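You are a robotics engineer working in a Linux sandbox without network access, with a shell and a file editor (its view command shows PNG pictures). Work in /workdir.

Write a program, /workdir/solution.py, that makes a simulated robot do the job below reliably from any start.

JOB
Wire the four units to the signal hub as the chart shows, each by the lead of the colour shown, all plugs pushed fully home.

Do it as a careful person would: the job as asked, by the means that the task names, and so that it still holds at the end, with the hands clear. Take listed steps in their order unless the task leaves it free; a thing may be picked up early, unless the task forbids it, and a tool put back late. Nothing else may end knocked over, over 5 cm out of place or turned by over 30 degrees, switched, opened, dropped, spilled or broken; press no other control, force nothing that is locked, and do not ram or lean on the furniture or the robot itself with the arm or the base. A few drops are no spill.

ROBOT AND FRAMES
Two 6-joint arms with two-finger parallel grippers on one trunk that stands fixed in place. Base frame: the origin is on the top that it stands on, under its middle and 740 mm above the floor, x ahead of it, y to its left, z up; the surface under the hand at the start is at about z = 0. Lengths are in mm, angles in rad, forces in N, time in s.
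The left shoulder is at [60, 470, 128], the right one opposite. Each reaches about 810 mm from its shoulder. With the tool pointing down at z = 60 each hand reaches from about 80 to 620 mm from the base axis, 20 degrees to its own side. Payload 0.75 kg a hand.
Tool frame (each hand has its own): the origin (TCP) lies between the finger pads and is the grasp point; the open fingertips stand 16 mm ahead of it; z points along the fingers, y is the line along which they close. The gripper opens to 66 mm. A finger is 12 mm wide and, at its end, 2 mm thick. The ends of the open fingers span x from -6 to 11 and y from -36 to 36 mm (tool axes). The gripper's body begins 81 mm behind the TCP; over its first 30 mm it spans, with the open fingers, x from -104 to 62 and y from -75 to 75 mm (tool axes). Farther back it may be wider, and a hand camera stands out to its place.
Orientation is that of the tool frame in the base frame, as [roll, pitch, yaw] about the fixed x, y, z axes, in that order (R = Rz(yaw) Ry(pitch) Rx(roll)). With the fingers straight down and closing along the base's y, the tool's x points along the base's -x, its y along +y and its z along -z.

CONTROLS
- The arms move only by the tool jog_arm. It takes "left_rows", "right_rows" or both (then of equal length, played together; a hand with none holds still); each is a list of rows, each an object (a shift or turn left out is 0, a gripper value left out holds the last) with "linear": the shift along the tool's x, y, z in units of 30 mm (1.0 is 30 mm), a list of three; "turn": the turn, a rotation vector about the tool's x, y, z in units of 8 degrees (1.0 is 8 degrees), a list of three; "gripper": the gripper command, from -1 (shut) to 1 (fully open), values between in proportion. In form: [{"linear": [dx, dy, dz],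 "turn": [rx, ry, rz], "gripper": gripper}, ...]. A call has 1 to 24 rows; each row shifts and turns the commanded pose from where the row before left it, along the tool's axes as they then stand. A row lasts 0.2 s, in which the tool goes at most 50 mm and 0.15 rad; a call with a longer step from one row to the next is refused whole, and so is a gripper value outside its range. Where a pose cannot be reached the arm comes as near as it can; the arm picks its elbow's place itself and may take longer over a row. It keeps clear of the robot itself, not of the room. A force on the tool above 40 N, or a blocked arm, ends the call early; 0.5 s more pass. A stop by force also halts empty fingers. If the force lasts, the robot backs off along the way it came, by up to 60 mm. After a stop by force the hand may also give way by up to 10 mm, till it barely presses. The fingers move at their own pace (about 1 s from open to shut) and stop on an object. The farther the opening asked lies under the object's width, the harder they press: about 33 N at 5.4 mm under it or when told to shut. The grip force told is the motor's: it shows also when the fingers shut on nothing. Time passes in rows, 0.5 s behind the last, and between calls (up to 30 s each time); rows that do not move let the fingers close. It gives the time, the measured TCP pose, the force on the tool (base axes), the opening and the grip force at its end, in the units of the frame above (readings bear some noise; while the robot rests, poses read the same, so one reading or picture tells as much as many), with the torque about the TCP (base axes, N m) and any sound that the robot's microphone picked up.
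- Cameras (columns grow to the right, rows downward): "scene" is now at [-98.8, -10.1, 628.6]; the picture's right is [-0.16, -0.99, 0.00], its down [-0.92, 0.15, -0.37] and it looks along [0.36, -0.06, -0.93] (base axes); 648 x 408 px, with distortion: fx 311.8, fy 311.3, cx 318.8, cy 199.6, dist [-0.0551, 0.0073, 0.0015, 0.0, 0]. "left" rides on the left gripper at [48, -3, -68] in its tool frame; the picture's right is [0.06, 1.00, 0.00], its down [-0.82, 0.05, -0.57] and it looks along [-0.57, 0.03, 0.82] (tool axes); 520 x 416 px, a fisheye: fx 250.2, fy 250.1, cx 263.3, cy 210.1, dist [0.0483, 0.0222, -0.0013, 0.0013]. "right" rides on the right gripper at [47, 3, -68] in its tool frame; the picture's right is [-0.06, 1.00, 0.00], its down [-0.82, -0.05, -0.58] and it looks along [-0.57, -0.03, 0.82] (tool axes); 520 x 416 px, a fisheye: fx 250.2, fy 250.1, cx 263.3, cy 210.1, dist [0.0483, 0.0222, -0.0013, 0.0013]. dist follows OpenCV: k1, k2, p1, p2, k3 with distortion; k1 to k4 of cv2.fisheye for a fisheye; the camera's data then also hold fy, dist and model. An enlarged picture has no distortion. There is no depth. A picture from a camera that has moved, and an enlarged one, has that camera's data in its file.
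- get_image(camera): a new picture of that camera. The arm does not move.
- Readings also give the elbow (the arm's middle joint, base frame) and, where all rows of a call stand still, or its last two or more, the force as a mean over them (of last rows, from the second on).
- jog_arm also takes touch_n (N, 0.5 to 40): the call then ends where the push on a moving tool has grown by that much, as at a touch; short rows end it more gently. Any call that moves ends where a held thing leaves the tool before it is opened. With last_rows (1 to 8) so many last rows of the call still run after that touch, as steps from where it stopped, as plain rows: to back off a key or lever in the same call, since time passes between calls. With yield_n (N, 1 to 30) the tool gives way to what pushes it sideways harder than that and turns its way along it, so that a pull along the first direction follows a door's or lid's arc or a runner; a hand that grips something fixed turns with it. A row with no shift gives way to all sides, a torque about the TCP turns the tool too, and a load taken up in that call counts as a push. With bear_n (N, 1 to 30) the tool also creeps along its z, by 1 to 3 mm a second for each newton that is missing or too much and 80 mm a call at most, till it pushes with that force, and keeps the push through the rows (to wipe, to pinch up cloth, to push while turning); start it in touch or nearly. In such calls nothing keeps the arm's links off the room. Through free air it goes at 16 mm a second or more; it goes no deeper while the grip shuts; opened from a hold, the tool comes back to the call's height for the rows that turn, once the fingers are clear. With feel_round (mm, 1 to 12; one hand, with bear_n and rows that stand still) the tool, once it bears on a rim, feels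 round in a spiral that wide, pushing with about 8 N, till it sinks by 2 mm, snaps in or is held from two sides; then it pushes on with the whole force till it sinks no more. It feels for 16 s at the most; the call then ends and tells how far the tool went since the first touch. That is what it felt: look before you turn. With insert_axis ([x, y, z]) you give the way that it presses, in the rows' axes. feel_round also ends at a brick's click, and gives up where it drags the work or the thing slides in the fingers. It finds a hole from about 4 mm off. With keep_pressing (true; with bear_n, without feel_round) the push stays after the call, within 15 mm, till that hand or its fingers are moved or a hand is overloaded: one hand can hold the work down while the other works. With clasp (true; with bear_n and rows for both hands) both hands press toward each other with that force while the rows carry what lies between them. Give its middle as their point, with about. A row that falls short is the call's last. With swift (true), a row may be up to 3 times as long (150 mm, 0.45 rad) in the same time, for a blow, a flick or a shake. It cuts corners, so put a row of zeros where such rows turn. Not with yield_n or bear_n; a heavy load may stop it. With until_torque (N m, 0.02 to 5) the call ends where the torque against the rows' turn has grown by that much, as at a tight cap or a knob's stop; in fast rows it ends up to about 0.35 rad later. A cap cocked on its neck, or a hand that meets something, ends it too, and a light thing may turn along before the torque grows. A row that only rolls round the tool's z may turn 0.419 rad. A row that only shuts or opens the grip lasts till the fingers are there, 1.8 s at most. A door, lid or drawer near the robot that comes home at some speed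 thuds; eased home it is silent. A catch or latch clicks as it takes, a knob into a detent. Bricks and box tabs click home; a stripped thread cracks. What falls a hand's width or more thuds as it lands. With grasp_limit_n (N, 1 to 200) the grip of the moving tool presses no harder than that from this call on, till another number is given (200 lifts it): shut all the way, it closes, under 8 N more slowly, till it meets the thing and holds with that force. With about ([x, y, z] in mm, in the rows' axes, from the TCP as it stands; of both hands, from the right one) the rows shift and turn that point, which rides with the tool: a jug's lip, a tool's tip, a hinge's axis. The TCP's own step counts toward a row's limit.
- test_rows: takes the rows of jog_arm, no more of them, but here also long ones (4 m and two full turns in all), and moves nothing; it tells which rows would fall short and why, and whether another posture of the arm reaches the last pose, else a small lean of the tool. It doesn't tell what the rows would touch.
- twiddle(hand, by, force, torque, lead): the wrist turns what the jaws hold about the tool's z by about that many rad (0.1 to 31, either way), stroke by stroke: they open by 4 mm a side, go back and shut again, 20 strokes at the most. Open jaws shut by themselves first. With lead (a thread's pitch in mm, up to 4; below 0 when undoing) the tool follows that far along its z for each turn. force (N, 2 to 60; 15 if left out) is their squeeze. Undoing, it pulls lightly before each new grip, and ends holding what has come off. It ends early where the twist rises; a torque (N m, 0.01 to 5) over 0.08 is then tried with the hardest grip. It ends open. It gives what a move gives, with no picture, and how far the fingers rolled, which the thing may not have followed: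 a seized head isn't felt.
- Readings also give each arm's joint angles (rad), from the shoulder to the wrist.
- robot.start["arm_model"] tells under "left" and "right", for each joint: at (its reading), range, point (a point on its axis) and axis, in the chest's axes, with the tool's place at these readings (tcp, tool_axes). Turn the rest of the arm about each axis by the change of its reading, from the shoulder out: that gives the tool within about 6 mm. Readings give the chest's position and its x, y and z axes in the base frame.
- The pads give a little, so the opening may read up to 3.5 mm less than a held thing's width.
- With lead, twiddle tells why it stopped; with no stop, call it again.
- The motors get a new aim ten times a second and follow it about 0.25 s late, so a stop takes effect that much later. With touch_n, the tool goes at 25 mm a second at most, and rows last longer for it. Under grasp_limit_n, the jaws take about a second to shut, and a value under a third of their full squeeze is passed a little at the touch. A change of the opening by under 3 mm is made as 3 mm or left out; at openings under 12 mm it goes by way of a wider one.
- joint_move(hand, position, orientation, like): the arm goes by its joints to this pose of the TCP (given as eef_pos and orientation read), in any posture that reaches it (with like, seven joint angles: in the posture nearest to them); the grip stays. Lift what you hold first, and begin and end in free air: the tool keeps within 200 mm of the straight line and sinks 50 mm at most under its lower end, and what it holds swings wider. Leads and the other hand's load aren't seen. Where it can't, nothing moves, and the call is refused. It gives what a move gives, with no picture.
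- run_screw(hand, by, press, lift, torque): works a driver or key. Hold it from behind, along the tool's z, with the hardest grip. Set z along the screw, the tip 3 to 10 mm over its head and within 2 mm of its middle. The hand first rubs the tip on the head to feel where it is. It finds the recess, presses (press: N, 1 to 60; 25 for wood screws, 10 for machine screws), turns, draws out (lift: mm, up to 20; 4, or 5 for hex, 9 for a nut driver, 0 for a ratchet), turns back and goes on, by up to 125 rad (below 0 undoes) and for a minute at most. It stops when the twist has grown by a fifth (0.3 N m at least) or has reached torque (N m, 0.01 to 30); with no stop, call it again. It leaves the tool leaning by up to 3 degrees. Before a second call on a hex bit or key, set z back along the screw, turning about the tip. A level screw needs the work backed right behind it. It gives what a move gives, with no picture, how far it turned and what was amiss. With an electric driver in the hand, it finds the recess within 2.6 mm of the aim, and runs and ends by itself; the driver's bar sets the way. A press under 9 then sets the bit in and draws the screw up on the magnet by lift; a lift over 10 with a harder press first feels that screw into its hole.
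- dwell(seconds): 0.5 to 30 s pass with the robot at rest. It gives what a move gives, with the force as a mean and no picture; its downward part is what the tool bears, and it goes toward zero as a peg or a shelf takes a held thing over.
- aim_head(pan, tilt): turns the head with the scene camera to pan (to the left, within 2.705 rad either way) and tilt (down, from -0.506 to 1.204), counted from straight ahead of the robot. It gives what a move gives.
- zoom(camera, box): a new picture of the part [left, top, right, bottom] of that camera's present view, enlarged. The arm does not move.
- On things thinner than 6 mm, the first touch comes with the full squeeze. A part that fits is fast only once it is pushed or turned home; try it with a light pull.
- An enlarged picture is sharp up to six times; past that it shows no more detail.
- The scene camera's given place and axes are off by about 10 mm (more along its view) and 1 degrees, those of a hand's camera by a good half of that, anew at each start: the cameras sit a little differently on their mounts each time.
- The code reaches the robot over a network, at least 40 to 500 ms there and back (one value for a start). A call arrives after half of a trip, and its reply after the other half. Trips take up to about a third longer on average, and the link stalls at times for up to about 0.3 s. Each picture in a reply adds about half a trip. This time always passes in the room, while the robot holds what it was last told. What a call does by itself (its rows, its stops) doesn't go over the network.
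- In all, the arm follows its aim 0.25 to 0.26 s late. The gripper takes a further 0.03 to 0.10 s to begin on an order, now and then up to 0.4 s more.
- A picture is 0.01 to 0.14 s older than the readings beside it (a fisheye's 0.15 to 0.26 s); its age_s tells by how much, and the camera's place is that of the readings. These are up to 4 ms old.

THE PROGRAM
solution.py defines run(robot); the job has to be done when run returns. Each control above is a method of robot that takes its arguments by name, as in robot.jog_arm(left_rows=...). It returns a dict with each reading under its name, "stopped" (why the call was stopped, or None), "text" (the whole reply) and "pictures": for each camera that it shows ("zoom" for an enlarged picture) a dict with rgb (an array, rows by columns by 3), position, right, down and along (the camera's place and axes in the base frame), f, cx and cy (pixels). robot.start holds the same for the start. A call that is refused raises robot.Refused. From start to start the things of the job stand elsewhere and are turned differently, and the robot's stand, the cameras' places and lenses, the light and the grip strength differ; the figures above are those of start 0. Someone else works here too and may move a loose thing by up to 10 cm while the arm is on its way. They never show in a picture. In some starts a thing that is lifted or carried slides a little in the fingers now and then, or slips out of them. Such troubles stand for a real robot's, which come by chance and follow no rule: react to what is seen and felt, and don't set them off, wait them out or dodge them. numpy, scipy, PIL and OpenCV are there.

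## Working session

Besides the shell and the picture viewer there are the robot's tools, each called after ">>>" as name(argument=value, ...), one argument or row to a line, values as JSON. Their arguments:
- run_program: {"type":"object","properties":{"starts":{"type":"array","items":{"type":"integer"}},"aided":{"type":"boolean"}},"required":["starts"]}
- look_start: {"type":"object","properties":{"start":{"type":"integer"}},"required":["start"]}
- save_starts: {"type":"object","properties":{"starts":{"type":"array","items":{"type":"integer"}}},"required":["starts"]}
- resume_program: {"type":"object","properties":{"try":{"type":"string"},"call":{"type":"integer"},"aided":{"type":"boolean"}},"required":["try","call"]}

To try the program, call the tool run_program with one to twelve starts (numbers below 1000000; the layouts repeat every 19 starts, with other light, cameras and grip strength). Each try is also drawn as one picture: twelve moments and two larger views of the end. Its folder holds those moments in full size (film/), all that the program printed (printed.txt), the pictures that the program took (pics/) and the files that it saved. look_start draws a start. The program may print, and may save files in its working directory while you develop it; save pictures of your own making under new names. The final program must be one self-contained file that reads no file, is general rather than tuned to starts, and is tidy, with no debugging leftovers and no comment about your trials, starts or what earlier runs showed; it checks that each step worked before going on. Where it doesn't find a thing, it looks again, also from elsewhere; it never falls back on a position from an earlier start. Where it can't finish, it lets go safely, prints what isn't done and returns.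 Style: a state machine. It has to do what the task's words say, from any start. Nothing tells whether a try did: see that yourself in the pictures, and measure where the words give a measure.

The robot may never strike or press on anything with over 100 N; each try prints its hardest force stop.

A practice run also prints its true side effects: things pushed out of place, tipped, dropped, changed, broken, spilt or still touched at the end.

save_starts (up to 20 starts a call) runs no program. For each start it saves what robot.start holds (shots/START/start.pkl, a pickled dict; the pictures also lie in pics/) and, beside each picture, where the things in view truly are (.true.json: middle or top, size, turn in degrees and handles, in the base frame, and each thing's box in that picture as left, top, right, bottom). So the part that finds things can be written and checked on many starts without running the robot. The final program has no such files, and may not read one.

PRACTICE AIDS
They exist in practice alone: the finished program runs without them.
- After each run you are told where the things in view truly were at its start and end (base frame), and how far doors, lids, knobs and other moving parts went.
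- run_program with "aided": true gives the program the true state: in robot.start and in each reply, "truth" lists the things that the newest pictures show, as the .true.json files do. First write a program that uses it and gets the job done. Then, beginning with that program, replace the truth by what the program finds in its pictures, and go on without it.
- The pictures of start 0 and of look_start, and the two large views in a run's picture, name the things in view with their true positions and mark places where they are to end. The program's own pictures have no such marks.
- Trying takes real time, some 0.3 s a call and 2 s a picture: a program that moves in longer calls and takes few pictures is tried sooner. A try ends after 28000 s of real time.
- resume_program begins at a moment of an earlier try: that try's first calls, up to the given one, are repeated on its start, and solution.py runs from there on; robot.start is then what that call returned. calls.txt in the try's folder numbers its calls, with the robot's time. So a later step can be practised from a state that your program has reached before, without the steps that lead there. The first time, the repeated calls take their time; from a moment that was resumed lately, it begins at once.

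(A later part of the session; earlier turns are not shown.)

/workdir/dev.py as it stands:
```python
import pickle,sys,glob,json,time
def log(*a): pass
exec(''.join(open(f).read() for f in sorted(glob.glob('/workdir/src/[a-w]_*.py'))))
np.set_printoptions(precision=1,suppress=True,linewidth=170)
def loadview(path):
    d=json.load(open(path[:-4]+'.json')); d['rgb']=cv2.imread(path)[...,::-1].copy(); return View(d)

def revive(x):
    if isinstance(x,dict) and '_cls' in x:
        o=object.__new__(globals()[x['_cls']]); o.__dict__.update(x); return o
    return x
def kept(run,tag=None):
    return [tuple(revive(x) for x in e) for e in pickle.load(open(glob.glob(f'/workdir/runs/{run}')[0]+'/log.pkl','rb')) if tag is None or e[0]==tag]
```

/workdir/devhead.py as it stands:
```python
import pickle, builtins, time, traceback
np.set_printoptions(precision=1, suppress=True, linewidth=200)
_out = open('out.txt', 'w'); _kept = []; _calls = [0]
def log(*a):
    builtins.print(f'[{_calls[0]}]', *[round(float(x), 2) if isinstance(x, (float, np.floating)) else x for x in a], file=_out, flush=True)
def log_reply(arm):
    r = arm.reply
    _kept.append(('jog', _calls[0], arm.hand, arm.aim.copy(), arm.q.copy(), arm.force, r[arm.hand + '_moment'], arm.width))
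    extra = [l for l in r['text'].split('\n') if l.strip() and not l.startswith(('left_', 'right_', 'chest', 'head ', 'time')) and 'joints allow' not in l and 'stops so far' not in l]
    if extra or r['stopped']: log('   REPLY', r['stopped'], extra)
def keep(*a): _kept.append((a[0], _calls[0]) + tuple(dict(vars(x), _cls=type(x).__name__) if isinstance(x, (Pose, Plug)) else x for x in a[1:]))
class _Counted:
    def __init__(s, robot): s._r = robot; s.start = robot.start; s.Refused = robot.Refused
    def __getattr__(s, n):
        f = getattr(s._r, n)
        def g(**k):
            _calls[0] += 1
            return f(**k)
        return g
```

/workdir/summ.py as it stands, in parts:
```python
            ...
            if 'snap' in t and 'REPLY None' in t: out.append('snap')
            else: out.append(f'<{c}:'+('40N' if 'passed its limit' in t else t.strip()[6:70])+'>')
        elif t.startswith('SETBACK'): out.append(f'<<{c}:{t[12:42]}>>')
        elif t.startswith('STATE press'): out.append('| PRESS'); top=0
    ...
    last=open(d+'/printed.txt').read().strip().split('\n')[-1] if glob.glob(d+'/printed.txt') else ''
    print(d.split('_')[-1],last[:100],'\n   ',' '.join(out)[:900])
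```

```bash
cd /workdir; python3 summ.py 017
```

```text
start2 Not done: green (hub end), green (unit end) 
    | Lgre>2 <<124:the held plug cannot be made out>> | Lgre>2(22,0,0,5) <<136:the green plug is not where it was seen>> | Lgre>2(22,0,0,-7) <<156:the held plug cannot be made out>> | Rblu>6 snap 35 | Rblu>N | Lblu>0(12,-13,0,0) 38 | PRESS snap 10 | Lred>5 snap 26 | Lred>N | Rred>3 snap 24 | Lyel>1 snap 29 | Lyel>4 snap 25 | Rgre>2(22,-13,0,0) <<544:the green plug is not where it was seen>> | Rgre>2(22,-13,0,5) <<553:the green plug is not where it was seen>> | Lgre>2(22,0,30,-7) <<562:the green plug is not where it was seen>> | Rgre>2(22,-13,0,-7) <<571:the green plug is not where it was seen>> | Rgre>2(32,-13,0,0) <<580:the green plug is not where it was seen>> | Lgre>2(22,0,30,5) <<590:the green plug is not where it was seen>> | Rgre>2(12,-13,0,0) <<600:the green plug is not where it was seen>> | Rgre>2(32,-13,0,5) <<610:the green plug is not where it was seen>> | Rgre>2(12,-13,0,5) <<619:the green plug is not where it was seen>> | Lgre>2(22,-13,-30,0) <<628:the green plug is not where it was seen>> | Lgre>2(22,-13,-15,5) <<637:the green plug is not where it was seen>> | Lgre>2(22,-13,-15,0) <<646:the green plug is not where it was seen>>
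start4 Not done: yellow (unit end) 
    | Lgre>2(22,0,15,0) retry retry <171:stopped in row 1 (left hand): the force on the tool passed its limit at 40 N (the re> <172:None ['stops so far: 1, the hardest at 40 N']> 39 <173:None ['stops so far: 1, the hardest at 40 N']> <174:None ['stops so far: 1, the hardest at 40 N']> <175:None ['stops so far: 1, the hardest at 40 N']> | PRESS <178:None ['stops so far: 1, the hardest at 40 N']> <179:None ['stops so far: 1, the hardest at 40 N']> <182:None ['stops so far: 1, the hardest at 40 N']> <183:None ['stops so far: 1, the hardest at 40 N']> <184:None ['stops so far: 1, the hardest at 40 N']> <185:None ['stops so far: 1, the hardest at 40 N']> <186:None ['stops so far: 1, the hardest at 40 N']> <187:None ['stops so far: 1, the hardest at 40 N']> <188:None ['stops so far: 1, the hardest at 40 N']> <189:None ['stops so far: 1, the hardest at 40 N']> <190:None ['stops so far: 1, the hardest at 40 N']> <191:None ['stops so far: 1, the hardest at 40 N']> <192:None ['stops so far: 1, the hardest at 40 N']> <193:None ['stops so far: 1, the hardest at 40 N']> <194:None ['stops so far: 1, the hardest at 40 N']> <195:None ['stops so far: 1, the hardest at 40 N']> <196:None ['stops so far: 1, the hardest at 40 N']> 31 <197:None ['stops so far: 1, the hardest at 40 N']> <198:None ['stops so far: 1, the hardest at 40 N']> <<198:the right arm was held up on its way>> <199:None ['stops so far: 1, the hardest at 40 N']> <200:None ['stops so far: 1, the hardest at 40 N']> <201:None ['stops so far: 1, the hardest at 40 N']> | Lgre>2(22,0,0,5) <204:None ['stops so far: 1, the hardest at 40 N']> <205:None ['stops so far: 1, the hardest at 40 N']> <208:None ['stops so far: 1, the hardest at 40 N']> <211:None ['stops so far: 1, the hardest at 40 N']>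 <212:None ['stops so far: 1, the hardest at 40 N']> <213:None ['stops so far: 1, the hardest at 40 N']> <214:None ['stops so far: 1, the hardest at 40 N']> <215:None ['stops so far: 1, the hardest at 40 N']> <216:None ['stops so far: 1, the hardest at 40 N']> <219:None ['stops so far: 1, the hardest at 40 N']> <222:None ['stops so far: 1, the hardest at 40 N']> <223:None ['stops so far: 1, the hardest at 40 N']> <224:None ['stops so far: 1, the hardest at 40 N']> <225:None ['stops so far: 1, the hardest at 40 N']> <228:None ['stops so far: 1, the hardest at 40 N']> <231:None ['stops so far: 1, the hardest at 40 N']> <232:None ['stops so far: 1, the hardest at 40 N']> <233:None ['stops so far: 1, the hardest at 40 N']> <234:None ['stops so far: 1, the hardest at 40 N']> <235:None ['stops so far: 1, the hardest at 40 N']> <236:None ['stops so far: 1, the hardest at 40 N']> <237:None ['stops so far: 1, the hardest at 40 N']> <238:None ['stops so far: 1, the hardest at 40 N']> <239:None ['stops so far: 1, the hardest at 40 N']> <240:None ['stops so far: 1, the hardest at 40 N']> <241:None ['stops so far: 1, the hardest at 40 N']> <244:None ['stops so far: 1, the hardest at 40 N']> <245:None ['stops so far: 1, the hardest at 40 N']> <246:None ['stops so far: 1, the hardest at 40 N']> retry <247:None ['stops so far: 1, the hardest at 40 N']> <248:None ['stops so far: 1, the hardest at 40 N']> <249:None ['stops so far: 1, the hardest at 40 N']> <250:None ['stops so far: 1, the hardest at 40 N']> <253:None ['stops so far: 1, the hardest at 40 N']> <254:None ['stops so far: 1, the hardest at 40 N']> <255:None ['stops so far: 1, the hardest at 40 N']> retry <256:None ['stops so far: 1, the hardest at 40 N']> <257:None ['stops so far: 1, the hardest at 40 N']> <258:None ['stops so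 far: 1, the hardest at 40 N']> <259:None ['stops so far: 1, the hardest at 40 N']> <260:None ['stops so far: 1, the hardest at 40 N']> <261:None ['stops so far: 1, the hardest at 40 N']> <262:None ['stops so far: 1, the hardest at 40 N']> <263:None ['stops so far: 1, the hardest at 40 N']> snap <265:None ['stops so far: 1, the hardest at 40 N']> 34 <266:None ['stops so far: 1, the hardest at 40 N']> <267:None ['stops so far: 1, the hardest at 40 N']> <268:None ['stops so far: 1, the hardest at 40 N']> | Rblu>6 <271:None ['stops so far: 1, the hardest at 40 N']> <272:None ['stops so far: 1, the hardest at 40 N']> <275:None ['stops so far: 1, the hardest at 40 N']> <276:None ['stops so far: 1, the hardest at 40 N']> <277:None ['stops so far: 1, the hardest at 40 N']> <278:None ['stops so far: 1, the hardest at 40 N']> <281:None ['stops so far: 1, the hardest at 40 N']> <282:None ['stops so far: 1, the hardest at 40 N']> <283:None ['stops so far: 1, the hardest at 40 N']> <284:None ['stops so far: 1, the hardest at 40 N']> <285:None ['stops so far: 1, the hardest at 40 N']> <286:None ['stops so far: 1, the hardest at 40 N']> <287:None ['stops so far: 1, the hardest at 40 N']> <288:None ['stops so far: 1, the hardest at 40 N']> <289:None ['stops so far: 1, the hardest at 40 N']> <290:None ['stops so far: 1, the hardest at 40 N']> <291:None ['stops so far: 1, the hardest at 40 N']> <294:None ['stops so far: 1, the hardest at 40 N']> <297:None ['stops so far: 1, the hardest at 40 N']> <298:None ['stops so far: 1, the hardest at 40 N']> <299:None ['stops so far: 1, the hardest at 40 N']> <300:None ['stops so far: 1, the hardest at 40 N']> <301:None ['stops so far: 1, the hardest at 40 N']> <302:None ['stops so far: 1, the hardest at 40 N']> <305:None ['stops so far: 1, the hardest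 at 40 N']> <306:None ['stops so far: 1, the hardest at 40 N']> <307:None ['stops so far: 1, the hardest at 40 N']> <308:None ['stops so far: 1, the hardest at 40 N']> <309:None ['stops so far: 1, the hardest at 40 N']> <312:None ['stops so far: 1, the hardest at 40 N']> <313:None ['stops so far: 1, the hardest at 40 N']> <314:None ['stops so far: 1, the hardest at 40 N']> <315:None ['stops so far: 1, the hardest at 40 N']> <316:None ['stops so far: 1, the hardest at 40 N']> <317:None ['stops so far: 1, the hardest at 40 N']> <318:None ['stops so far: 1, the hardest at 40 N']> <319:None ['stops so far: 1, the hardest at 40 N']> <320:None ['stops so far: 1, the hardest at 40 N']> <321:None ['stops so far: 1, the hardest at 40 N']> <322:None ['stops so far: 1, the hardest at 40 N']> <323:None ['stops so far: 1, the hardest at 40 N']> <324:None ['stops so far: 1, the hardest at 40 N']> <325:None ['stops so far: 1, the hardest at 40 N']> <326:None ['stops so far: 1, the hardest at 40 N']> <327:None ['stops so far: 1, the hardest at 40 N']> <328:None ['stops so far: 1, the hardest at 40 N']> <331:None ['stops so far: 1, the hardest at 40 N']> <332:None ['stops so far: 1, the hardest at 40 N']> <333:None ['stops so far: 1, the hardest at 40 N']> <334:None ['stops so far: 1, the hardest at 40 N']> <335:None ['stops so far: 1, the hardest at 40 N']> <336:None ['stops so far: 1, the hardest at 40 N']> <337:None ['stops so far: 1, the hardest at 40 N']> <338:None ['stops so far: 1, the hardest at 40 N']> <339:None ['stops so far: 1, the hardest at 40 N']> retry <340:None ['stops so far: 1, the hardest at 40 N']> <341:None ['stops so far: 1, the hardest at 40 N']> <342:None ['stops so far: 1, the hardest at 40 N']> <343:None ['stops so far: 1, the hardest at 40 N']> <344:None ['stops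 so far: 1, the hardest at 40 N']> <345:None ['stops so far: 1, the hardest at 40 N']> <346:None ['stops so far: 1, the hardest at 40 N']> <347:None ['stops so far: 1, the hardest at 40 N']> <350:None ['stops so far: 1, the hardest at 40 N']> <351:None ['stops so far: 1, the hardest at 40 N']> <352:None ['stops so far: 1, the hardest at 40 N']> <353:None ['stops so far: 1, the hardest at 40 N']> <354:None ['stops so far: 1, the hardest at 40 N']> <355:None ['stops so far: 1, the hardest at 40 N']> <356:None ['stops so far: 1, the hardest at 40 N']> <357:None ['stops so far: 1, the hardest at 40 N']> <358:None ['stops so far: 1, the hardest at 40 N']> retry <359:None ['stops so far: 1, the hardest at 40 N']> <360:None ['stops so far: 1, the hardest at 40 N']> <361:None ['stops so far: 1, the hardest at 40 N']> <362:None ['stops so far: 1, the hardest at 40 N']> <363:None ['stops so far: 1, the hardest at 40 N']> <364:None ['stops so far: 1, the hardest at 40 N']> <365:None ['stops so far: 1, the hardest at 40 N']> <366:None ['stops so far: 1, the hardest at 40 N']> <367:None ['stops so far: 1, the hardest at 40 N']> <368:None ['stops so far: 1, the hardest at 40 N']> <369:None ['stops so far: 1, the hardest at 40 N']> <370:None ['stops so far: 1, the hardest at 40 N']> <371:stopped in row 1 (right hand): the force on the tool passed its limit at 40 N (the r> <372:None ['stops so far: 2, the hardest at 40 N']> 38 <373:None ['stops so far: 2, the hardest at 40 N']> <374:None ['stops so far: 2, the hardest at 40 N']> <375:None ['stops so far: 2, the hardest at 40 N']> | PRESS <378:None ['stops so far: 2, the hardest at 40 N']> <379:None ['stops so far: 2, the hardest at 40 N']> <382:None ['stops so far: 2, the hardest at 40 N']> <383:None ['stops so far: 2, the hardest at 40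 N']> <384:None ['stops so far: 2, the hardest at 40 N']> <385:None ['stops so far: 2, the hardest at 40 N']> <386:None ['stops so far: 2, the hardest at 40 N']> <387:None ['stops so far: 2, the hardest at 40 N']> <388:None ['stops so far: 2, the hardest at 40 N']> <389:None ['stops so far: 2, the hardest at 40 N']> <390:None ['stops so far: 2, the hardest at 40 N']> <391:None ['stops so far: 2, the hardest at 40 N']> <392:None ['stops so far: 2, the hardest at 40 N']> <393:None ['stops so far: 2, the hardest at 40 N']> <394:None ['stops so far: 2, the hardest at 40 N']> <395:None ['stops so far: 2, the hardest at 40 N']> <396:None ['stops so far: 2, the hardest at 40 N']> <397:None ['stops so far: 2, the hardest at 40 N']> <398:None ['stops so far: 2, the hardest at 40 N']> <399:None ['stops so far: 2, the hardest at 40 N']> <400:None ['stops so far: 2, the hardest at 40 N']> 33 <401:None ['stops so far: 2, the hardest at 40 N']> <402:None ['stops so far: 2, the hardest at 40 N']> <403:None ['stops so far: 2, the hardest at 40 N']> | PRESS <406:None ['stops so far: 2, the hardest at 40 N']> <407:None ['stops so far: 2, the hardest at 40 N']> <410:None ['stops so far: 2, the hardest at 40 N']> <411:None ['stops so far: 2, the hardest at 40 N']> <412:None ['stops so far: 2, the hardest at 40 N']> <413:None ['stops so far: 2, the hardest at 40 N']> <414:None ['stops so far: 2, the hardest at 40 N']> <415:None ['stops so far: 2, the hardest at 40 N']> <416:None ['stops so far: 2, the hardest at 40 N']> <417:None ['stops so far: 2, the hardest at 40 N']> <418:None ['stops so far: 2, the hardest at 40 N']> <419:None ['stops so far: 2, the hardest at 40 N']> <420:None ['stops so far: 2, the hardest at 40 N']> <421:None ['stops so far: 2, the hardest at 40 N']> <422:None ['stops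 so far: 2, the hardest at 40 N']> <423:None ['stops so far: 2, the hardest at 40 N']> <424:None ['stops so far: 2, the hardest at 40 N']> 34 <425:None ['stops so far: 2, the hardest at 40 N']> <426:None ['stops so far: 2, the hardest at 40 N']> <427:None ['stops so far: 2, the hardest at 40 N']> | PRESS <430:None ['stops so far: 2, the hardest at 40 N']> <431:None ['stops so far: 2, the hardest at 40 N']> <434:None ['stops so far: 2, the hardest at 40 N']> <435:None ['stops so far: 2, the hardest at 40 N']> <436:None ['stops so far: 2, the hardest at 40 N']> <437:None ['stops so far: 2, the hardest at 40 N']> <438:None ['stops so far: 2, the hardest at 40 N']> <439:None ['stops so far: 2, the hardest at 40 N']> <440:None ['stops so far: 2, the hardest at 40 N']> <441:None ['stops so far: 2, the hardest at 40 N']> <442:None ['stops so far: 2, the hardest at 40 N']> <443:None ['stops so far: 2, the hardest at 40 N']> <444:None ['stops so far: 2, the hardest at 40 N']> <445:None ['stops so far: 2, the hardest at 40 N']> <446:None ['stops so far: 2, the hardest at 40 N']> 27 <447:None ['stops so far: 2, the hardest at 40 N']> <448:None ['stops so far: 2, the hardest at 40 N']> <449:None ['stops so far: 2, the hardest at 40 N']> | PRESS <452:None ['stops so far: 2, the hardest at 40 N']> <453:None ['stops so far: 2, the hardest at 40 N']> <456:None ['stops so far: 2, the hardest at 40 N']> <457:None ['stops so far: 2, the hardest at 40 N']> <458:None ['stops so far: 2, the hardest at 40 N']> <459:None ['stops so far: 2, the hardest at 40 N']> <460:None ['stops so far: 2, the hardest at 40 N']> <461:None ['stops so far: 2, the hardest at 40 N']> <462:None ['stops so far: 2, the hardest at 40 N']> <463:None ['stops so far: 2, the hardest at 40 N']> <464:None ['stops so far: 2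, the hardest at 40 N']> <465:None ['stops so far: 2, the hardest at 40 N']> <466:None ['stops so far: 2, the hardest at 40 N']> <467:None ['stops so far: 2, the hardest at 40 N']> <468:None ['stops so far: 2, the hardest at 40 N']> <469:None ['stops so far: 2, the hardest at 40 N']> <470:None ['stops so far: 2, the hardest at 40 N']> <471:None ['stops so far: 2, the hardest at 40 N']> <472:None ['stops so far: 2, the hardest at 40 N']> <473:stopped in row 2 (right hand): the force on the tool passed its limit at 40 N (the r> <474:None ['stops so far: 3, the hardest at 40 N']> 37 <475:None ['stops so far: 3, the hardest at 40 N']> <476:None ['stops so far: 3, the hardest at 40 N']> <477:None ['stops so far: 3, the hardest at 40 N']> | PRESS <480:None ['stops so far: 3, the hardest at 40 N']> <481:None ['stops so far: 3, the hardest at 40 N']> <484:None ['stops so far: 3, the hardest at 40 N']> <485:None ['stops so far: 3, the hardest at 40 N']> <486:None ['stops so far: 3, the hardest at 40 N']> <487:None ['stops so far: 3, the hardest at 40 N']> <488:None ['stops so far: 3, the hardest at 40 N']> <489:None ['stops so far: 3, the < truncated 7231 characters >he hardest at 40 N']> <674:None ['stops so far: 3, the hardest at 40 N']> <675:None ['stops so far: 3, the hardest at 40 N']> <676:None ['stops so far: 3, the hardest at 40 N']> <677:None ['stops so far: 3, the hardest at 40 N']> <678:None ['stops so far: 3, the hardest at 40 N']> <681:None ['stops so far: 3, the hardest at 40 N']> <682:None ['stops so far: 3, the hardest at 40 N']> <683:None ['stops so far: 3, the hardest at 40 N']> <684:None ['stops so far: 3, the hardest at 40 N']> <685:None ['stops so far: 3, the hardest at 40 N']> <686:None ['stops so far: 3, the hardest at 40 N']> <687:None ['stops so far: 3, the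 hardest at 40 N']> <688:None ['stops so far: 3, the hardest at 40 N']> <689:None ['stops so far: 3, the hardest at 40 N']> retry <690:None ['stops so far: 3, the hardest at 40 N']> <691:None ['stops so far: 3, the hardest at 40 N']> <692:None ['stops so far: 3, the hardest at 40 N']> <693:None ['stops so far: 3, the hardest at 40 N']> <694:None ['stops so far: 3, the hardest at 40 N']> <695:None ['stops so far: 3, the hardest at 40 N']> <696:None ['stops so far: 3, the hardest at 40 N']> <697:None ['stops so far: 3, the hardest at 40 N']> <698:None ['stops so far: 3, the hardest at 40 N']> snap <700:None ['stops so far: 3, the hardest at 40 N']> 32 <701:None ['stops so far: 3, the hardest at 40 N']> <702:None ['stops so far: 3, the hardest at 40 N']> <703:None ['stops so far: 3, the hardest at 40 N']> | Lred>5 <706:None ['stops so far: 3, the hardest at 40 N']> <707:None ['stops so far: 3, the hardest at 40 N']> <710:None ['stops so far: 3, the hardest at 40 N']> <713:None ['stops so far: 3, the hardest at 40 N']> <714:None ['stops so far: 3, the hardest at 40 N']> <715:None ['stops so far: 3, the hardest at 40 N']> <716:None ['stops so far: 3, the hardest at 40 N']> <717:None ['stops so far: 3, the hardest at 40 N']> <718:None ['stops so far: 3, the hardest at 40 N']> <719:None ['stops so far: 3, the hardest at 40 N']> <720:None ['stops so far: 3, the hardest at 40 N']> <723:None ['stops so far: 3, the hardest at 40 N']> <726:None ['stops so far: 3, the hardest at 40 N']> <727:None ['stops so far: 3, the hardest at 40 N']> <730:None ['stops so far: 3, the hardest at 40 N']> <731:None ['stops so far: 3, the hardest at 40 N']> <732:None ['stops so far: 3, the hardest at 40 N']> <733:None ['stops so far: 3, the hardest at 40 N']> <736:None ['stops so far: 3, the hardest at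 40 N']> <737:None ['stops so far: 3, the hardest at 40 N']> <738:None ['stops so far: 3, the hardest at 40 N']> <739:None ['stops so far: 3, the hardest at 40 N']> <740:None ['stops so far: 3, the hardest at 40 N']> <741:None ['stops so far: 3, the hardest at 40 N']> <742:None ['stops so far: 3, the hardest at 40 N']> <743:None ['stops so far: 3, the hardest at 40 N']> <744:None ['stops so far: 3, the hardest at 40 N']> <745:None ['stops so far: 3, the hardest at 40 N']> <746:None ['stops so far: 3, the hardest at 40 N']> <747:None ['stops so far: 3, the hardest at 40 N']> <748:None ['stops so far: 3, the hardest at 40 N']> <749:None ['stops so far: 3, the hardest at 40 N']> <750:None ['stops so far: 3, the hardest at 40 N']> <751:None ['stops so far: 3, the hardest at 40 N']> <752:None ['stops so far: 3, the hardest at 40 N']> <753:None ['stops so far: 3, the hardest at 40 N']> <754:None ['stops so far: 3, the hardest at 40 N']> <755:None ['stops so far: 3, the hardest at 40 N']> <756:None ['stops so far: 3, the hardest at 40 N']> <757:None ['stops so far: 3, the hardest at 40 N']> <758:None ['stops so far: 3, the hardest at 40 N']> <759:stopped in row 1 (left hand): the force on the tool passed its limit at 40 N (the re> <760:None ['stops so far: 4, the hardest at 40 N']> 38 <761:None ['stops so far: 4, the hardest at 40 N']> <762:None ['stops so far: 4, the hardest at 40 N']> <763:None ['stops so far: 4, the hardest at 40 N']> | PRESS <766:None ['stops so far: 4, the hardest at 40 N']> <767:None ['stops so far: 4, the hardest at 40 N']> <770:None ['stops so far: 4, the hardest at 40 N']> <771:None ['stops so far: 4, the hardest at 40 N']> <772:None ['stops so far: 4, the hardest at 40 N']> <773:None ['stops so far: 4, the hardest at 40 N']> <774:None ['stops so far: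 4, the hardest at 40 N']> <775:None ['stops so far: 4, the hardest at 40 N']> <776:None ['stops so far: 4, the hardest at 40 N']> <777:None ['stops so far: 4, the hardest at 40 N']> <778:None ['stops so far: 4, the hardest at 40 N']> <779:None ['stops so far: 4, the hardest at 40 N']> <780:None ['stops so far: 4, the hardest at 40 N']> <781:None ['stops so far: 4, the hardest at 40 N']> 34 <782:None ['stops so far: 4, the hardest at 40 N']> <783:None ['stops so far: 4, the hardest at 40 N']> <784:None ['stops so far: 4, the hardest at 40 N']> | Rgre>7(12,0,-30,5) <787:None ['stops so far: 4, the hardest at 40 N']> <788:None ['stops so far: 4, the hardest at 40 N']> <791:None ['stops so far: 4, the hardest at 40 N']> <792:None ['stops so far: 4, the hardest at 40 N']> <793:None ['stops so far: 4, the hardest at 40 N']> <<795:the green plug is not where it was seen>> <796:None ['stops so far: 4, the hardest at 40 N']> <797:None ['stops so far: 4, the hardest at 40 N']> <798:None ['stops so far: 4, the hardest at 40 N']> | Rgre>7(12,13,-30,0) <801:None ['stops so far: 4, the hardest at 40 N']> <802:None ['stops so far: 4, the hardest at 40 N']> <805:None ['stops so far: 4, the hardest at 40 N']> <806:None ['stops so far: 4, the hardest at 40 N']> <809:None ['stops so far: 4, the hardest at 40 N']> <810:None ['stops so far: 4, the hardest at 40 N']> <811:None ['stops so far: 4, the hardest at 40 N']> <812:None ['stops so far: 4, the hardest at 40 N']> <813:None ['stops so far: 4, the hardest at 40 N']> <814:None ['stops so far: 4, the hardest at 40 N']> <815:None ['stops so far: 4, the hardest at 40 N']> <816:None ['stops so far: 4, the hardest at 40 N']> <819:None ['stops so far: 4, the hardest at 40 N']> <822:None ['stops so far: 4, the hardest at 40 N']> <823:None ['stops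 so far: 4, the hardest at 40 N']> <824:None ['stops so far: 4, the hardest at 40 N']> <827:None ['stops so far: 4, the hardest at 40 N']> <828:None ['stops so far: 4, the hardest at 40 N']> <829:None ['stops so far: 4, the hardest at 40 N']> <830:None ['stops so far: 4, the hardest at 40 N']> <831:None ['stops so far: 4, the hardest at 40 N']> <834:None ['stops so far: 4, the hardest at 40 N']> <835:None ['stops so far: 4, the hardest at 40 N']> <836:None ['stops so far: 4, the hardest at 40 N']> <837:None ['stops so far: 4, the hardest at 40 N']> <838:None ['stops so far: 4, the hardest at 40 N']> <839:None ['stops so far: 4, the hardest at 40 N']> <840:None ['stops so far: 4, the hardest at 40 N']> <841:None ['stops so far: 4, the hardest at 40 N']> <842:None ['stops so far: 4, the hardest at 40 N']> <843:None ['stops so far: 4, the hardest at 40 N']> <844:None ['stops so far: 4, the hardest at 40 N']> <845:None ['stops so far: 4, the hardest at 40 N']> <846:None ['stops so far: 4, the hardest at 40 N']> snap <848:None ['stops so far: 4, the hardest at 40 N']> 24 <849:None ['stops so far: 4, the hardest at 40 N']> <850:None ['stops so far: 4, the hardest at 40 N']> <851:None ['stops so far: 4, the hardest at 40 N']> | Lred>N <854:None ['stops so far: 4, the hardest at 40 N']> <855:None ['stops so far: 4, the hardest at 40 N']> <858:None ['stops so far: 4, the hardest at 40 N']> <859:None ['stops so far: 4, the hardest at 40 N']> <862:None ['stops so far: 4, the hardest at 40 N']> <863:None ['stops so far: 4, the hardest at 40 N']> <864:None ['stops so far: 4, the hardest at 40 N']> <865:None ['stops so far: 4, the hardest at 40 N']> <868:None ['stops so far: 4, the hardest at 40 N']> <871:None ['stops so far: 4, the hardest at 40 N']> <872:None ['stops so far: 4, the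 hardest at 40 N']> <873:None ['stops so far: 4, the hardest at 40 N']> <874:None ['stops so far: 4, the hardest at 40 N']> <875:None ['stops so far: 4, the hardest at 40 N']> | Rred>3 <878:None ['stops so far: 4, the hardest at 40 N']> <879:None ['stops so far: 4, the hardest at 40 N']> <882:None ['stops so far: 4, the hardest at 40 N']> <883:None ['stops so far: 4, the hardest at 40 N']> <886:None ['stops so far: 4, the hardest at 40 N']> <887:None ['stops so far: 4, the hardest at 40 N']> <888:None ['stops so far: 4, the hardest at 40 N']> <889:None ['stops so far: 4, the hardest at 40 N']> <890:None ['stops so far: 4, the hardest at 40 N']> <891:None ['stops so far: 4, the hardest at 40 N']> <892:None ['stops so far: 4, the hardest at 40 N']> <893:None ['stops so far: 4, the hardest at 40 N']> <896:None ['stops so far: 4, the hardest at 40 N']> <899:None ['stops so far: 4, the hardest at 40 N']> <900:None ['stops so far: 4, the hardest at 40 N']> <901:None ['stops so far: 4, the hardest at 40 N']> <904:None ['stops so far: 4, the hardest at 40 N']> <905:None ['stops so far: 4, the hardest at 40 N']> <906:None ['stops so far: 4, the hardest at 40 N']> <907:None ['stops so far: 4, the hardest at 40 N']> <908:None ['stops so far: 4, the hardest at 40 N']> <911:None ['stops so far: 4, the hardest at 40 N']> <912:None ['stops so far: 4, the hardest at 40 N']> <913:None ['stops so far: 4, the hardest at 40 N']> <914:None ['stops so far: 4, the hardest at 40 N']> <915:None ['stops so far: 4, the hardest at 40 N']> <916:None ['stops so far: 4, the hardest at 40 N']> <917:None ['stops so far: 4, the hardest at 40 N']> <918:None ['stops so far: 4, the hardest at 40 N']> <919:None ['stops so far: 4, the hardest at 40 N']> <920:None ['stops so far: 4, the hardest at 40 N']> <921:None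 ['stops so far: 4, the hardest at 40 N']> <922:None ['stops so far: 4, the hardest at 40 N']> <923:None ['stops so far: 4, the hardest at 40 N']> <924:None ['stops so far: 4, the hardest at 40 N']> snap <926:None ['stops so far: 4, the hardest at 40 N']> 31 <927:None ['stops so far: 4, the hardest at 40 N']> <928:None ['stops so far: 4, the hardest at 40 N']> <929:None ['stops so far: 4, the hardest at 40 N']> | Ryel>N(22,0,0,5) <932:None ['stops so far: 4, the hardest at 40 N']> <933:None ['stops so far: 4, the hardest at 40 N']> <936:None ['stops so far: 4, the hardest at 40 N']> <937:None ['stops so far: 4, the hardest at 40 N']> <940:None ['stops so far: 4, the hardest at 40 N']> <941:None ['stops so far: 4, the hardest at 40 N']> <942:None ['stops so far: 4, the hardest at 40 N']> <943:None ['stops so far: 4, the hardest at 40 N']> <944:None ['stops so far: 4, the hardest at 40 N']> <945:None ['stops so far: 4, the hardest at 40 N']> <946:None ['stops so far: 4, the hardest at 40 N']> <947:None ['stops so far: 4, the hardest at 40 N']> <948:None ['stops so far: 4, the hardest at 40 N']> <951:None ['stops so far: 4, the hardest at 40 N']> <954:None ['stops so far: 4, the hardest at 40 N']> <955:None ['stops so far: 4, the hardest at 40 N']> <956:None ['stops so far: 4, the hardest at 40 N']> <957:None ['stops so far: 4, the hardest at 40 N']> <958:None ['stops so far: 4, the hardest at 40 N']> <959:None ['stops so far: 4, the hardest at 40 N']> <960:None ['stops so far: 4, the hardest at 40 N']> | Lyel>1 <963:None ['stops so far: 4, the hardest at 40 N']> <964:None ['stops so far: 4, the hardest at 40 N']> <967:None ['stops so far: 4, the hardest at 40 N']> <970:None ['stops so far: 4, the hardest at 40 N']> <971:None ['stops so far: 4, the hardest at 40 N']> <972:None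 ['stops so far: 4, the hardest at 40 N']> <973:None ['stops so far: 4, the hardest at 40 N']> <974:None ['stops so far: 4, the hardest at 40 N']> <975:None ['stops so far: 4, the hardest at 40 N']> <976:None ['stops so far: 4, the hardest at 40 N']> <979:None ['stops so far: 4, the hardest at 40 N']> <982:None ['stops so far: 4, the hardest at 40 N']> <983:None ['stops so far: 4, the hardest at 40 N']> <984:None ['stops so far: 4, the hardest at 40 N']> <985:None ['stops so far: 4, the hardest at 40 N']> <988:None ['stops so far: 4, the hardest at 40 N']> <989:None ['stops so far: 4, the hardest at 40 N']> <992:None ['stops so far: 4, the hardest at 40 N']> <993:None ['stops so far: 4, the hardest at 40 N']> <994:None ['stops so far: 4, the hardest at 40 N']> <995:None ['stops so far: 4, the hardest at 40 N']> <996:None ['stops so far: 4, the hardest at 40 N']> <997:None ['stops so far: 4, the hardest at 40 N']> <998:None ['stops so far: 4, the hardest at 40 N']> <1001:None ['stops so far: 4, the hardest at 40 N']> <1002:None ['stops so far: 4, the hardest at 40 N']> <1003:None ['stops so far: 4, the hardest at 40 N']> <1004:None ['stops so far: 4, the hardest at 40 N']> <1005:None ['stops so far: 4, the hardest at 40 N']> <1006:None ['stops so far: 4, the hardest at 40 N']> retry <1007:None ['stops so far: 4, the hardest at 40 N']> <1008:None ['stops so far: 4, the hardest at 40 N']> <1009:None ['stops so far: 4, the hardest at 40 N']> <1010:None ['stops so far: 4, the hardest at 40 N']> <1011:None ['stops so far: 4, the hardest at 40 N']> <1012:None ['stops so far: 4, the hardest at 40 N']> <1013:None ['stops so far: 4, the hardest at 40 N']> <1014:None ['stops so far: 4, the hardest at 40 N']> <1015:None ['stops so far: 4, the hardest at 40 N']> <1016:None ['stops so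 far: 4, the hardest at 40 N']> snap <1018:None ['stops so far: 4, the hardest at 40 N']> 32 <1019:None ['stops so far: 4, the hardest at 40 N']> <1020:None ['stops so far: 4, the hardest at 40 N']> <1021:None ['stops so far: 4, the hardest at 40 N']> | Lyel>4(32,0,-30,-7) <1024:None ['stops so far: 4, the hardest at 40 N']> <1025:None ['stops so far: 4, the hardest at 40 N']> <<1027:the yellow plug is not where it was seen>> <1028:None ['stops so far: 4, the hardest at 40 N']> <1029:None ['stops so far: 4, the hardest at 40 N']> <1030:None ['stops so far: 4, the hardest at 40 N']> | Lyel>4(32,0,-30,0) <1033:None ['stops so far: 4, the hardest at 40 N']> <1034:None ['stops so far: 4, the hardest at 40 N']> <<1036:the yellow plug is not where it was seen>> <1037:None ['stops so far: 4, the hardest at 40 N']> <1038:None ['stops so far: 4, the hardest at 40 N']> <1039:None ['stops so far: 4, the hardest at 40 N']> | Lyel>4(32,-13,0,5) <1042:None ['stops so far: 4, the hardest at 40 N']> <1043:None ['stops so far: 4, the hardest at 40 N']> <1046:None ['stops so far: 4, the hardest at 40 N']> <1047:None ['stops so far: 4, the hardest at 40 N']> <1048:None ['stops so far: 4, the hardest at 40 N']> <<1050:the yellow plug is not where it was seen>> <1051:None ['stops so far: 4, the hardest at 40 N']> <1052:None ['stops so far: 4, the hardest at 40 N']> <1053:None ['stops so far: 4, the hardest at 40 N']> | Lyel>4(22,-13,-30,-7) <1056:None ['stops so far: 4, the hardest at 40 N']> <1057:None ['stops so far: 4, the hardest at 40 N']> <<1059:the yellow plug is not where it was seen>> <1060:None ['stops so far: 4, the hardest at 40 N']> <1061:None ['stops so far: 4, the hardest at 40 N']> <1062:None ['stops so far: 4, the hardest at 40 N']>
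```

```bash
cd /workdir; sed -i "s/and 'joints allow' not in l/and 'joints allow' not in l and 'stops so far' not in l/" devhead.py; sed -i "s/, 'stops so far[^']*'//; /REPLY None \['stops so far/d" runs/017_start*/out.txt
python3 - <<'E'
s=open('/workdir/summ.py').read()
s=s.replace("out.append(f'<{c}:{t.strip()[6:90]}>')","out.append(f'<{c}:'+('40N' if 'passed its limit' in t else t.strip()[6:70])+'>')").replace("' '.join(out))","' '.join(out)[:900])").replace("t[8:60]","t[12:42]")
open('/workdir/summ.py','w').write(s)
E
python3 summ.py 017 | tail -2; python3 show.py 017_start2 held,lying 124 136 156 544 | cut -c1-100
```

```text
start4 Not done: yellow (unit end) 
    | Lgre>2(22,0,15,0) retry retry <171:40N> 39 | PRESS 31 <<198:right arm was held up on its w>> | Lgre>2(22,0,0,5) retry retry snap 34 | Rblu>6 retry retry <371:40N> 38 | PRESS 33 | PRESS 34 | PRESS 27 | PRESS <473:40N> 37 | PRESS snap 27 | Rblu>N | Lblu>0 retry retry retry <<615:pin does not find the socket>> | Lblu>0(22,0,0,5) retry retry snap 32 | Lred>5 <759:40N> 38 | PRESS 34 | Rgre>7(12,0,-30,5) <<795:green plug is not where it was>> | Rgre>7(12,13,-30,0) snap 24 | Lred>N | Rred>3 snap 31 | Ryel>N(22,0,0,5) | Lyel>1 retry snap 32 | Lyel>4(32,0,-30,-7) <<1027:yellow plug is not where it wa>> | Lyel>4(32,0,-30,0) <<1036:yellow plug is not where it wa>> | Lyel>4(32,-13,0,5) <<1050:yellow plug is not where it wa>> | Lyel>4(22,-13,-30,-7) <<1059:yellow plug is not where it wa>>
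    fit green 72 72 2 0.04
```

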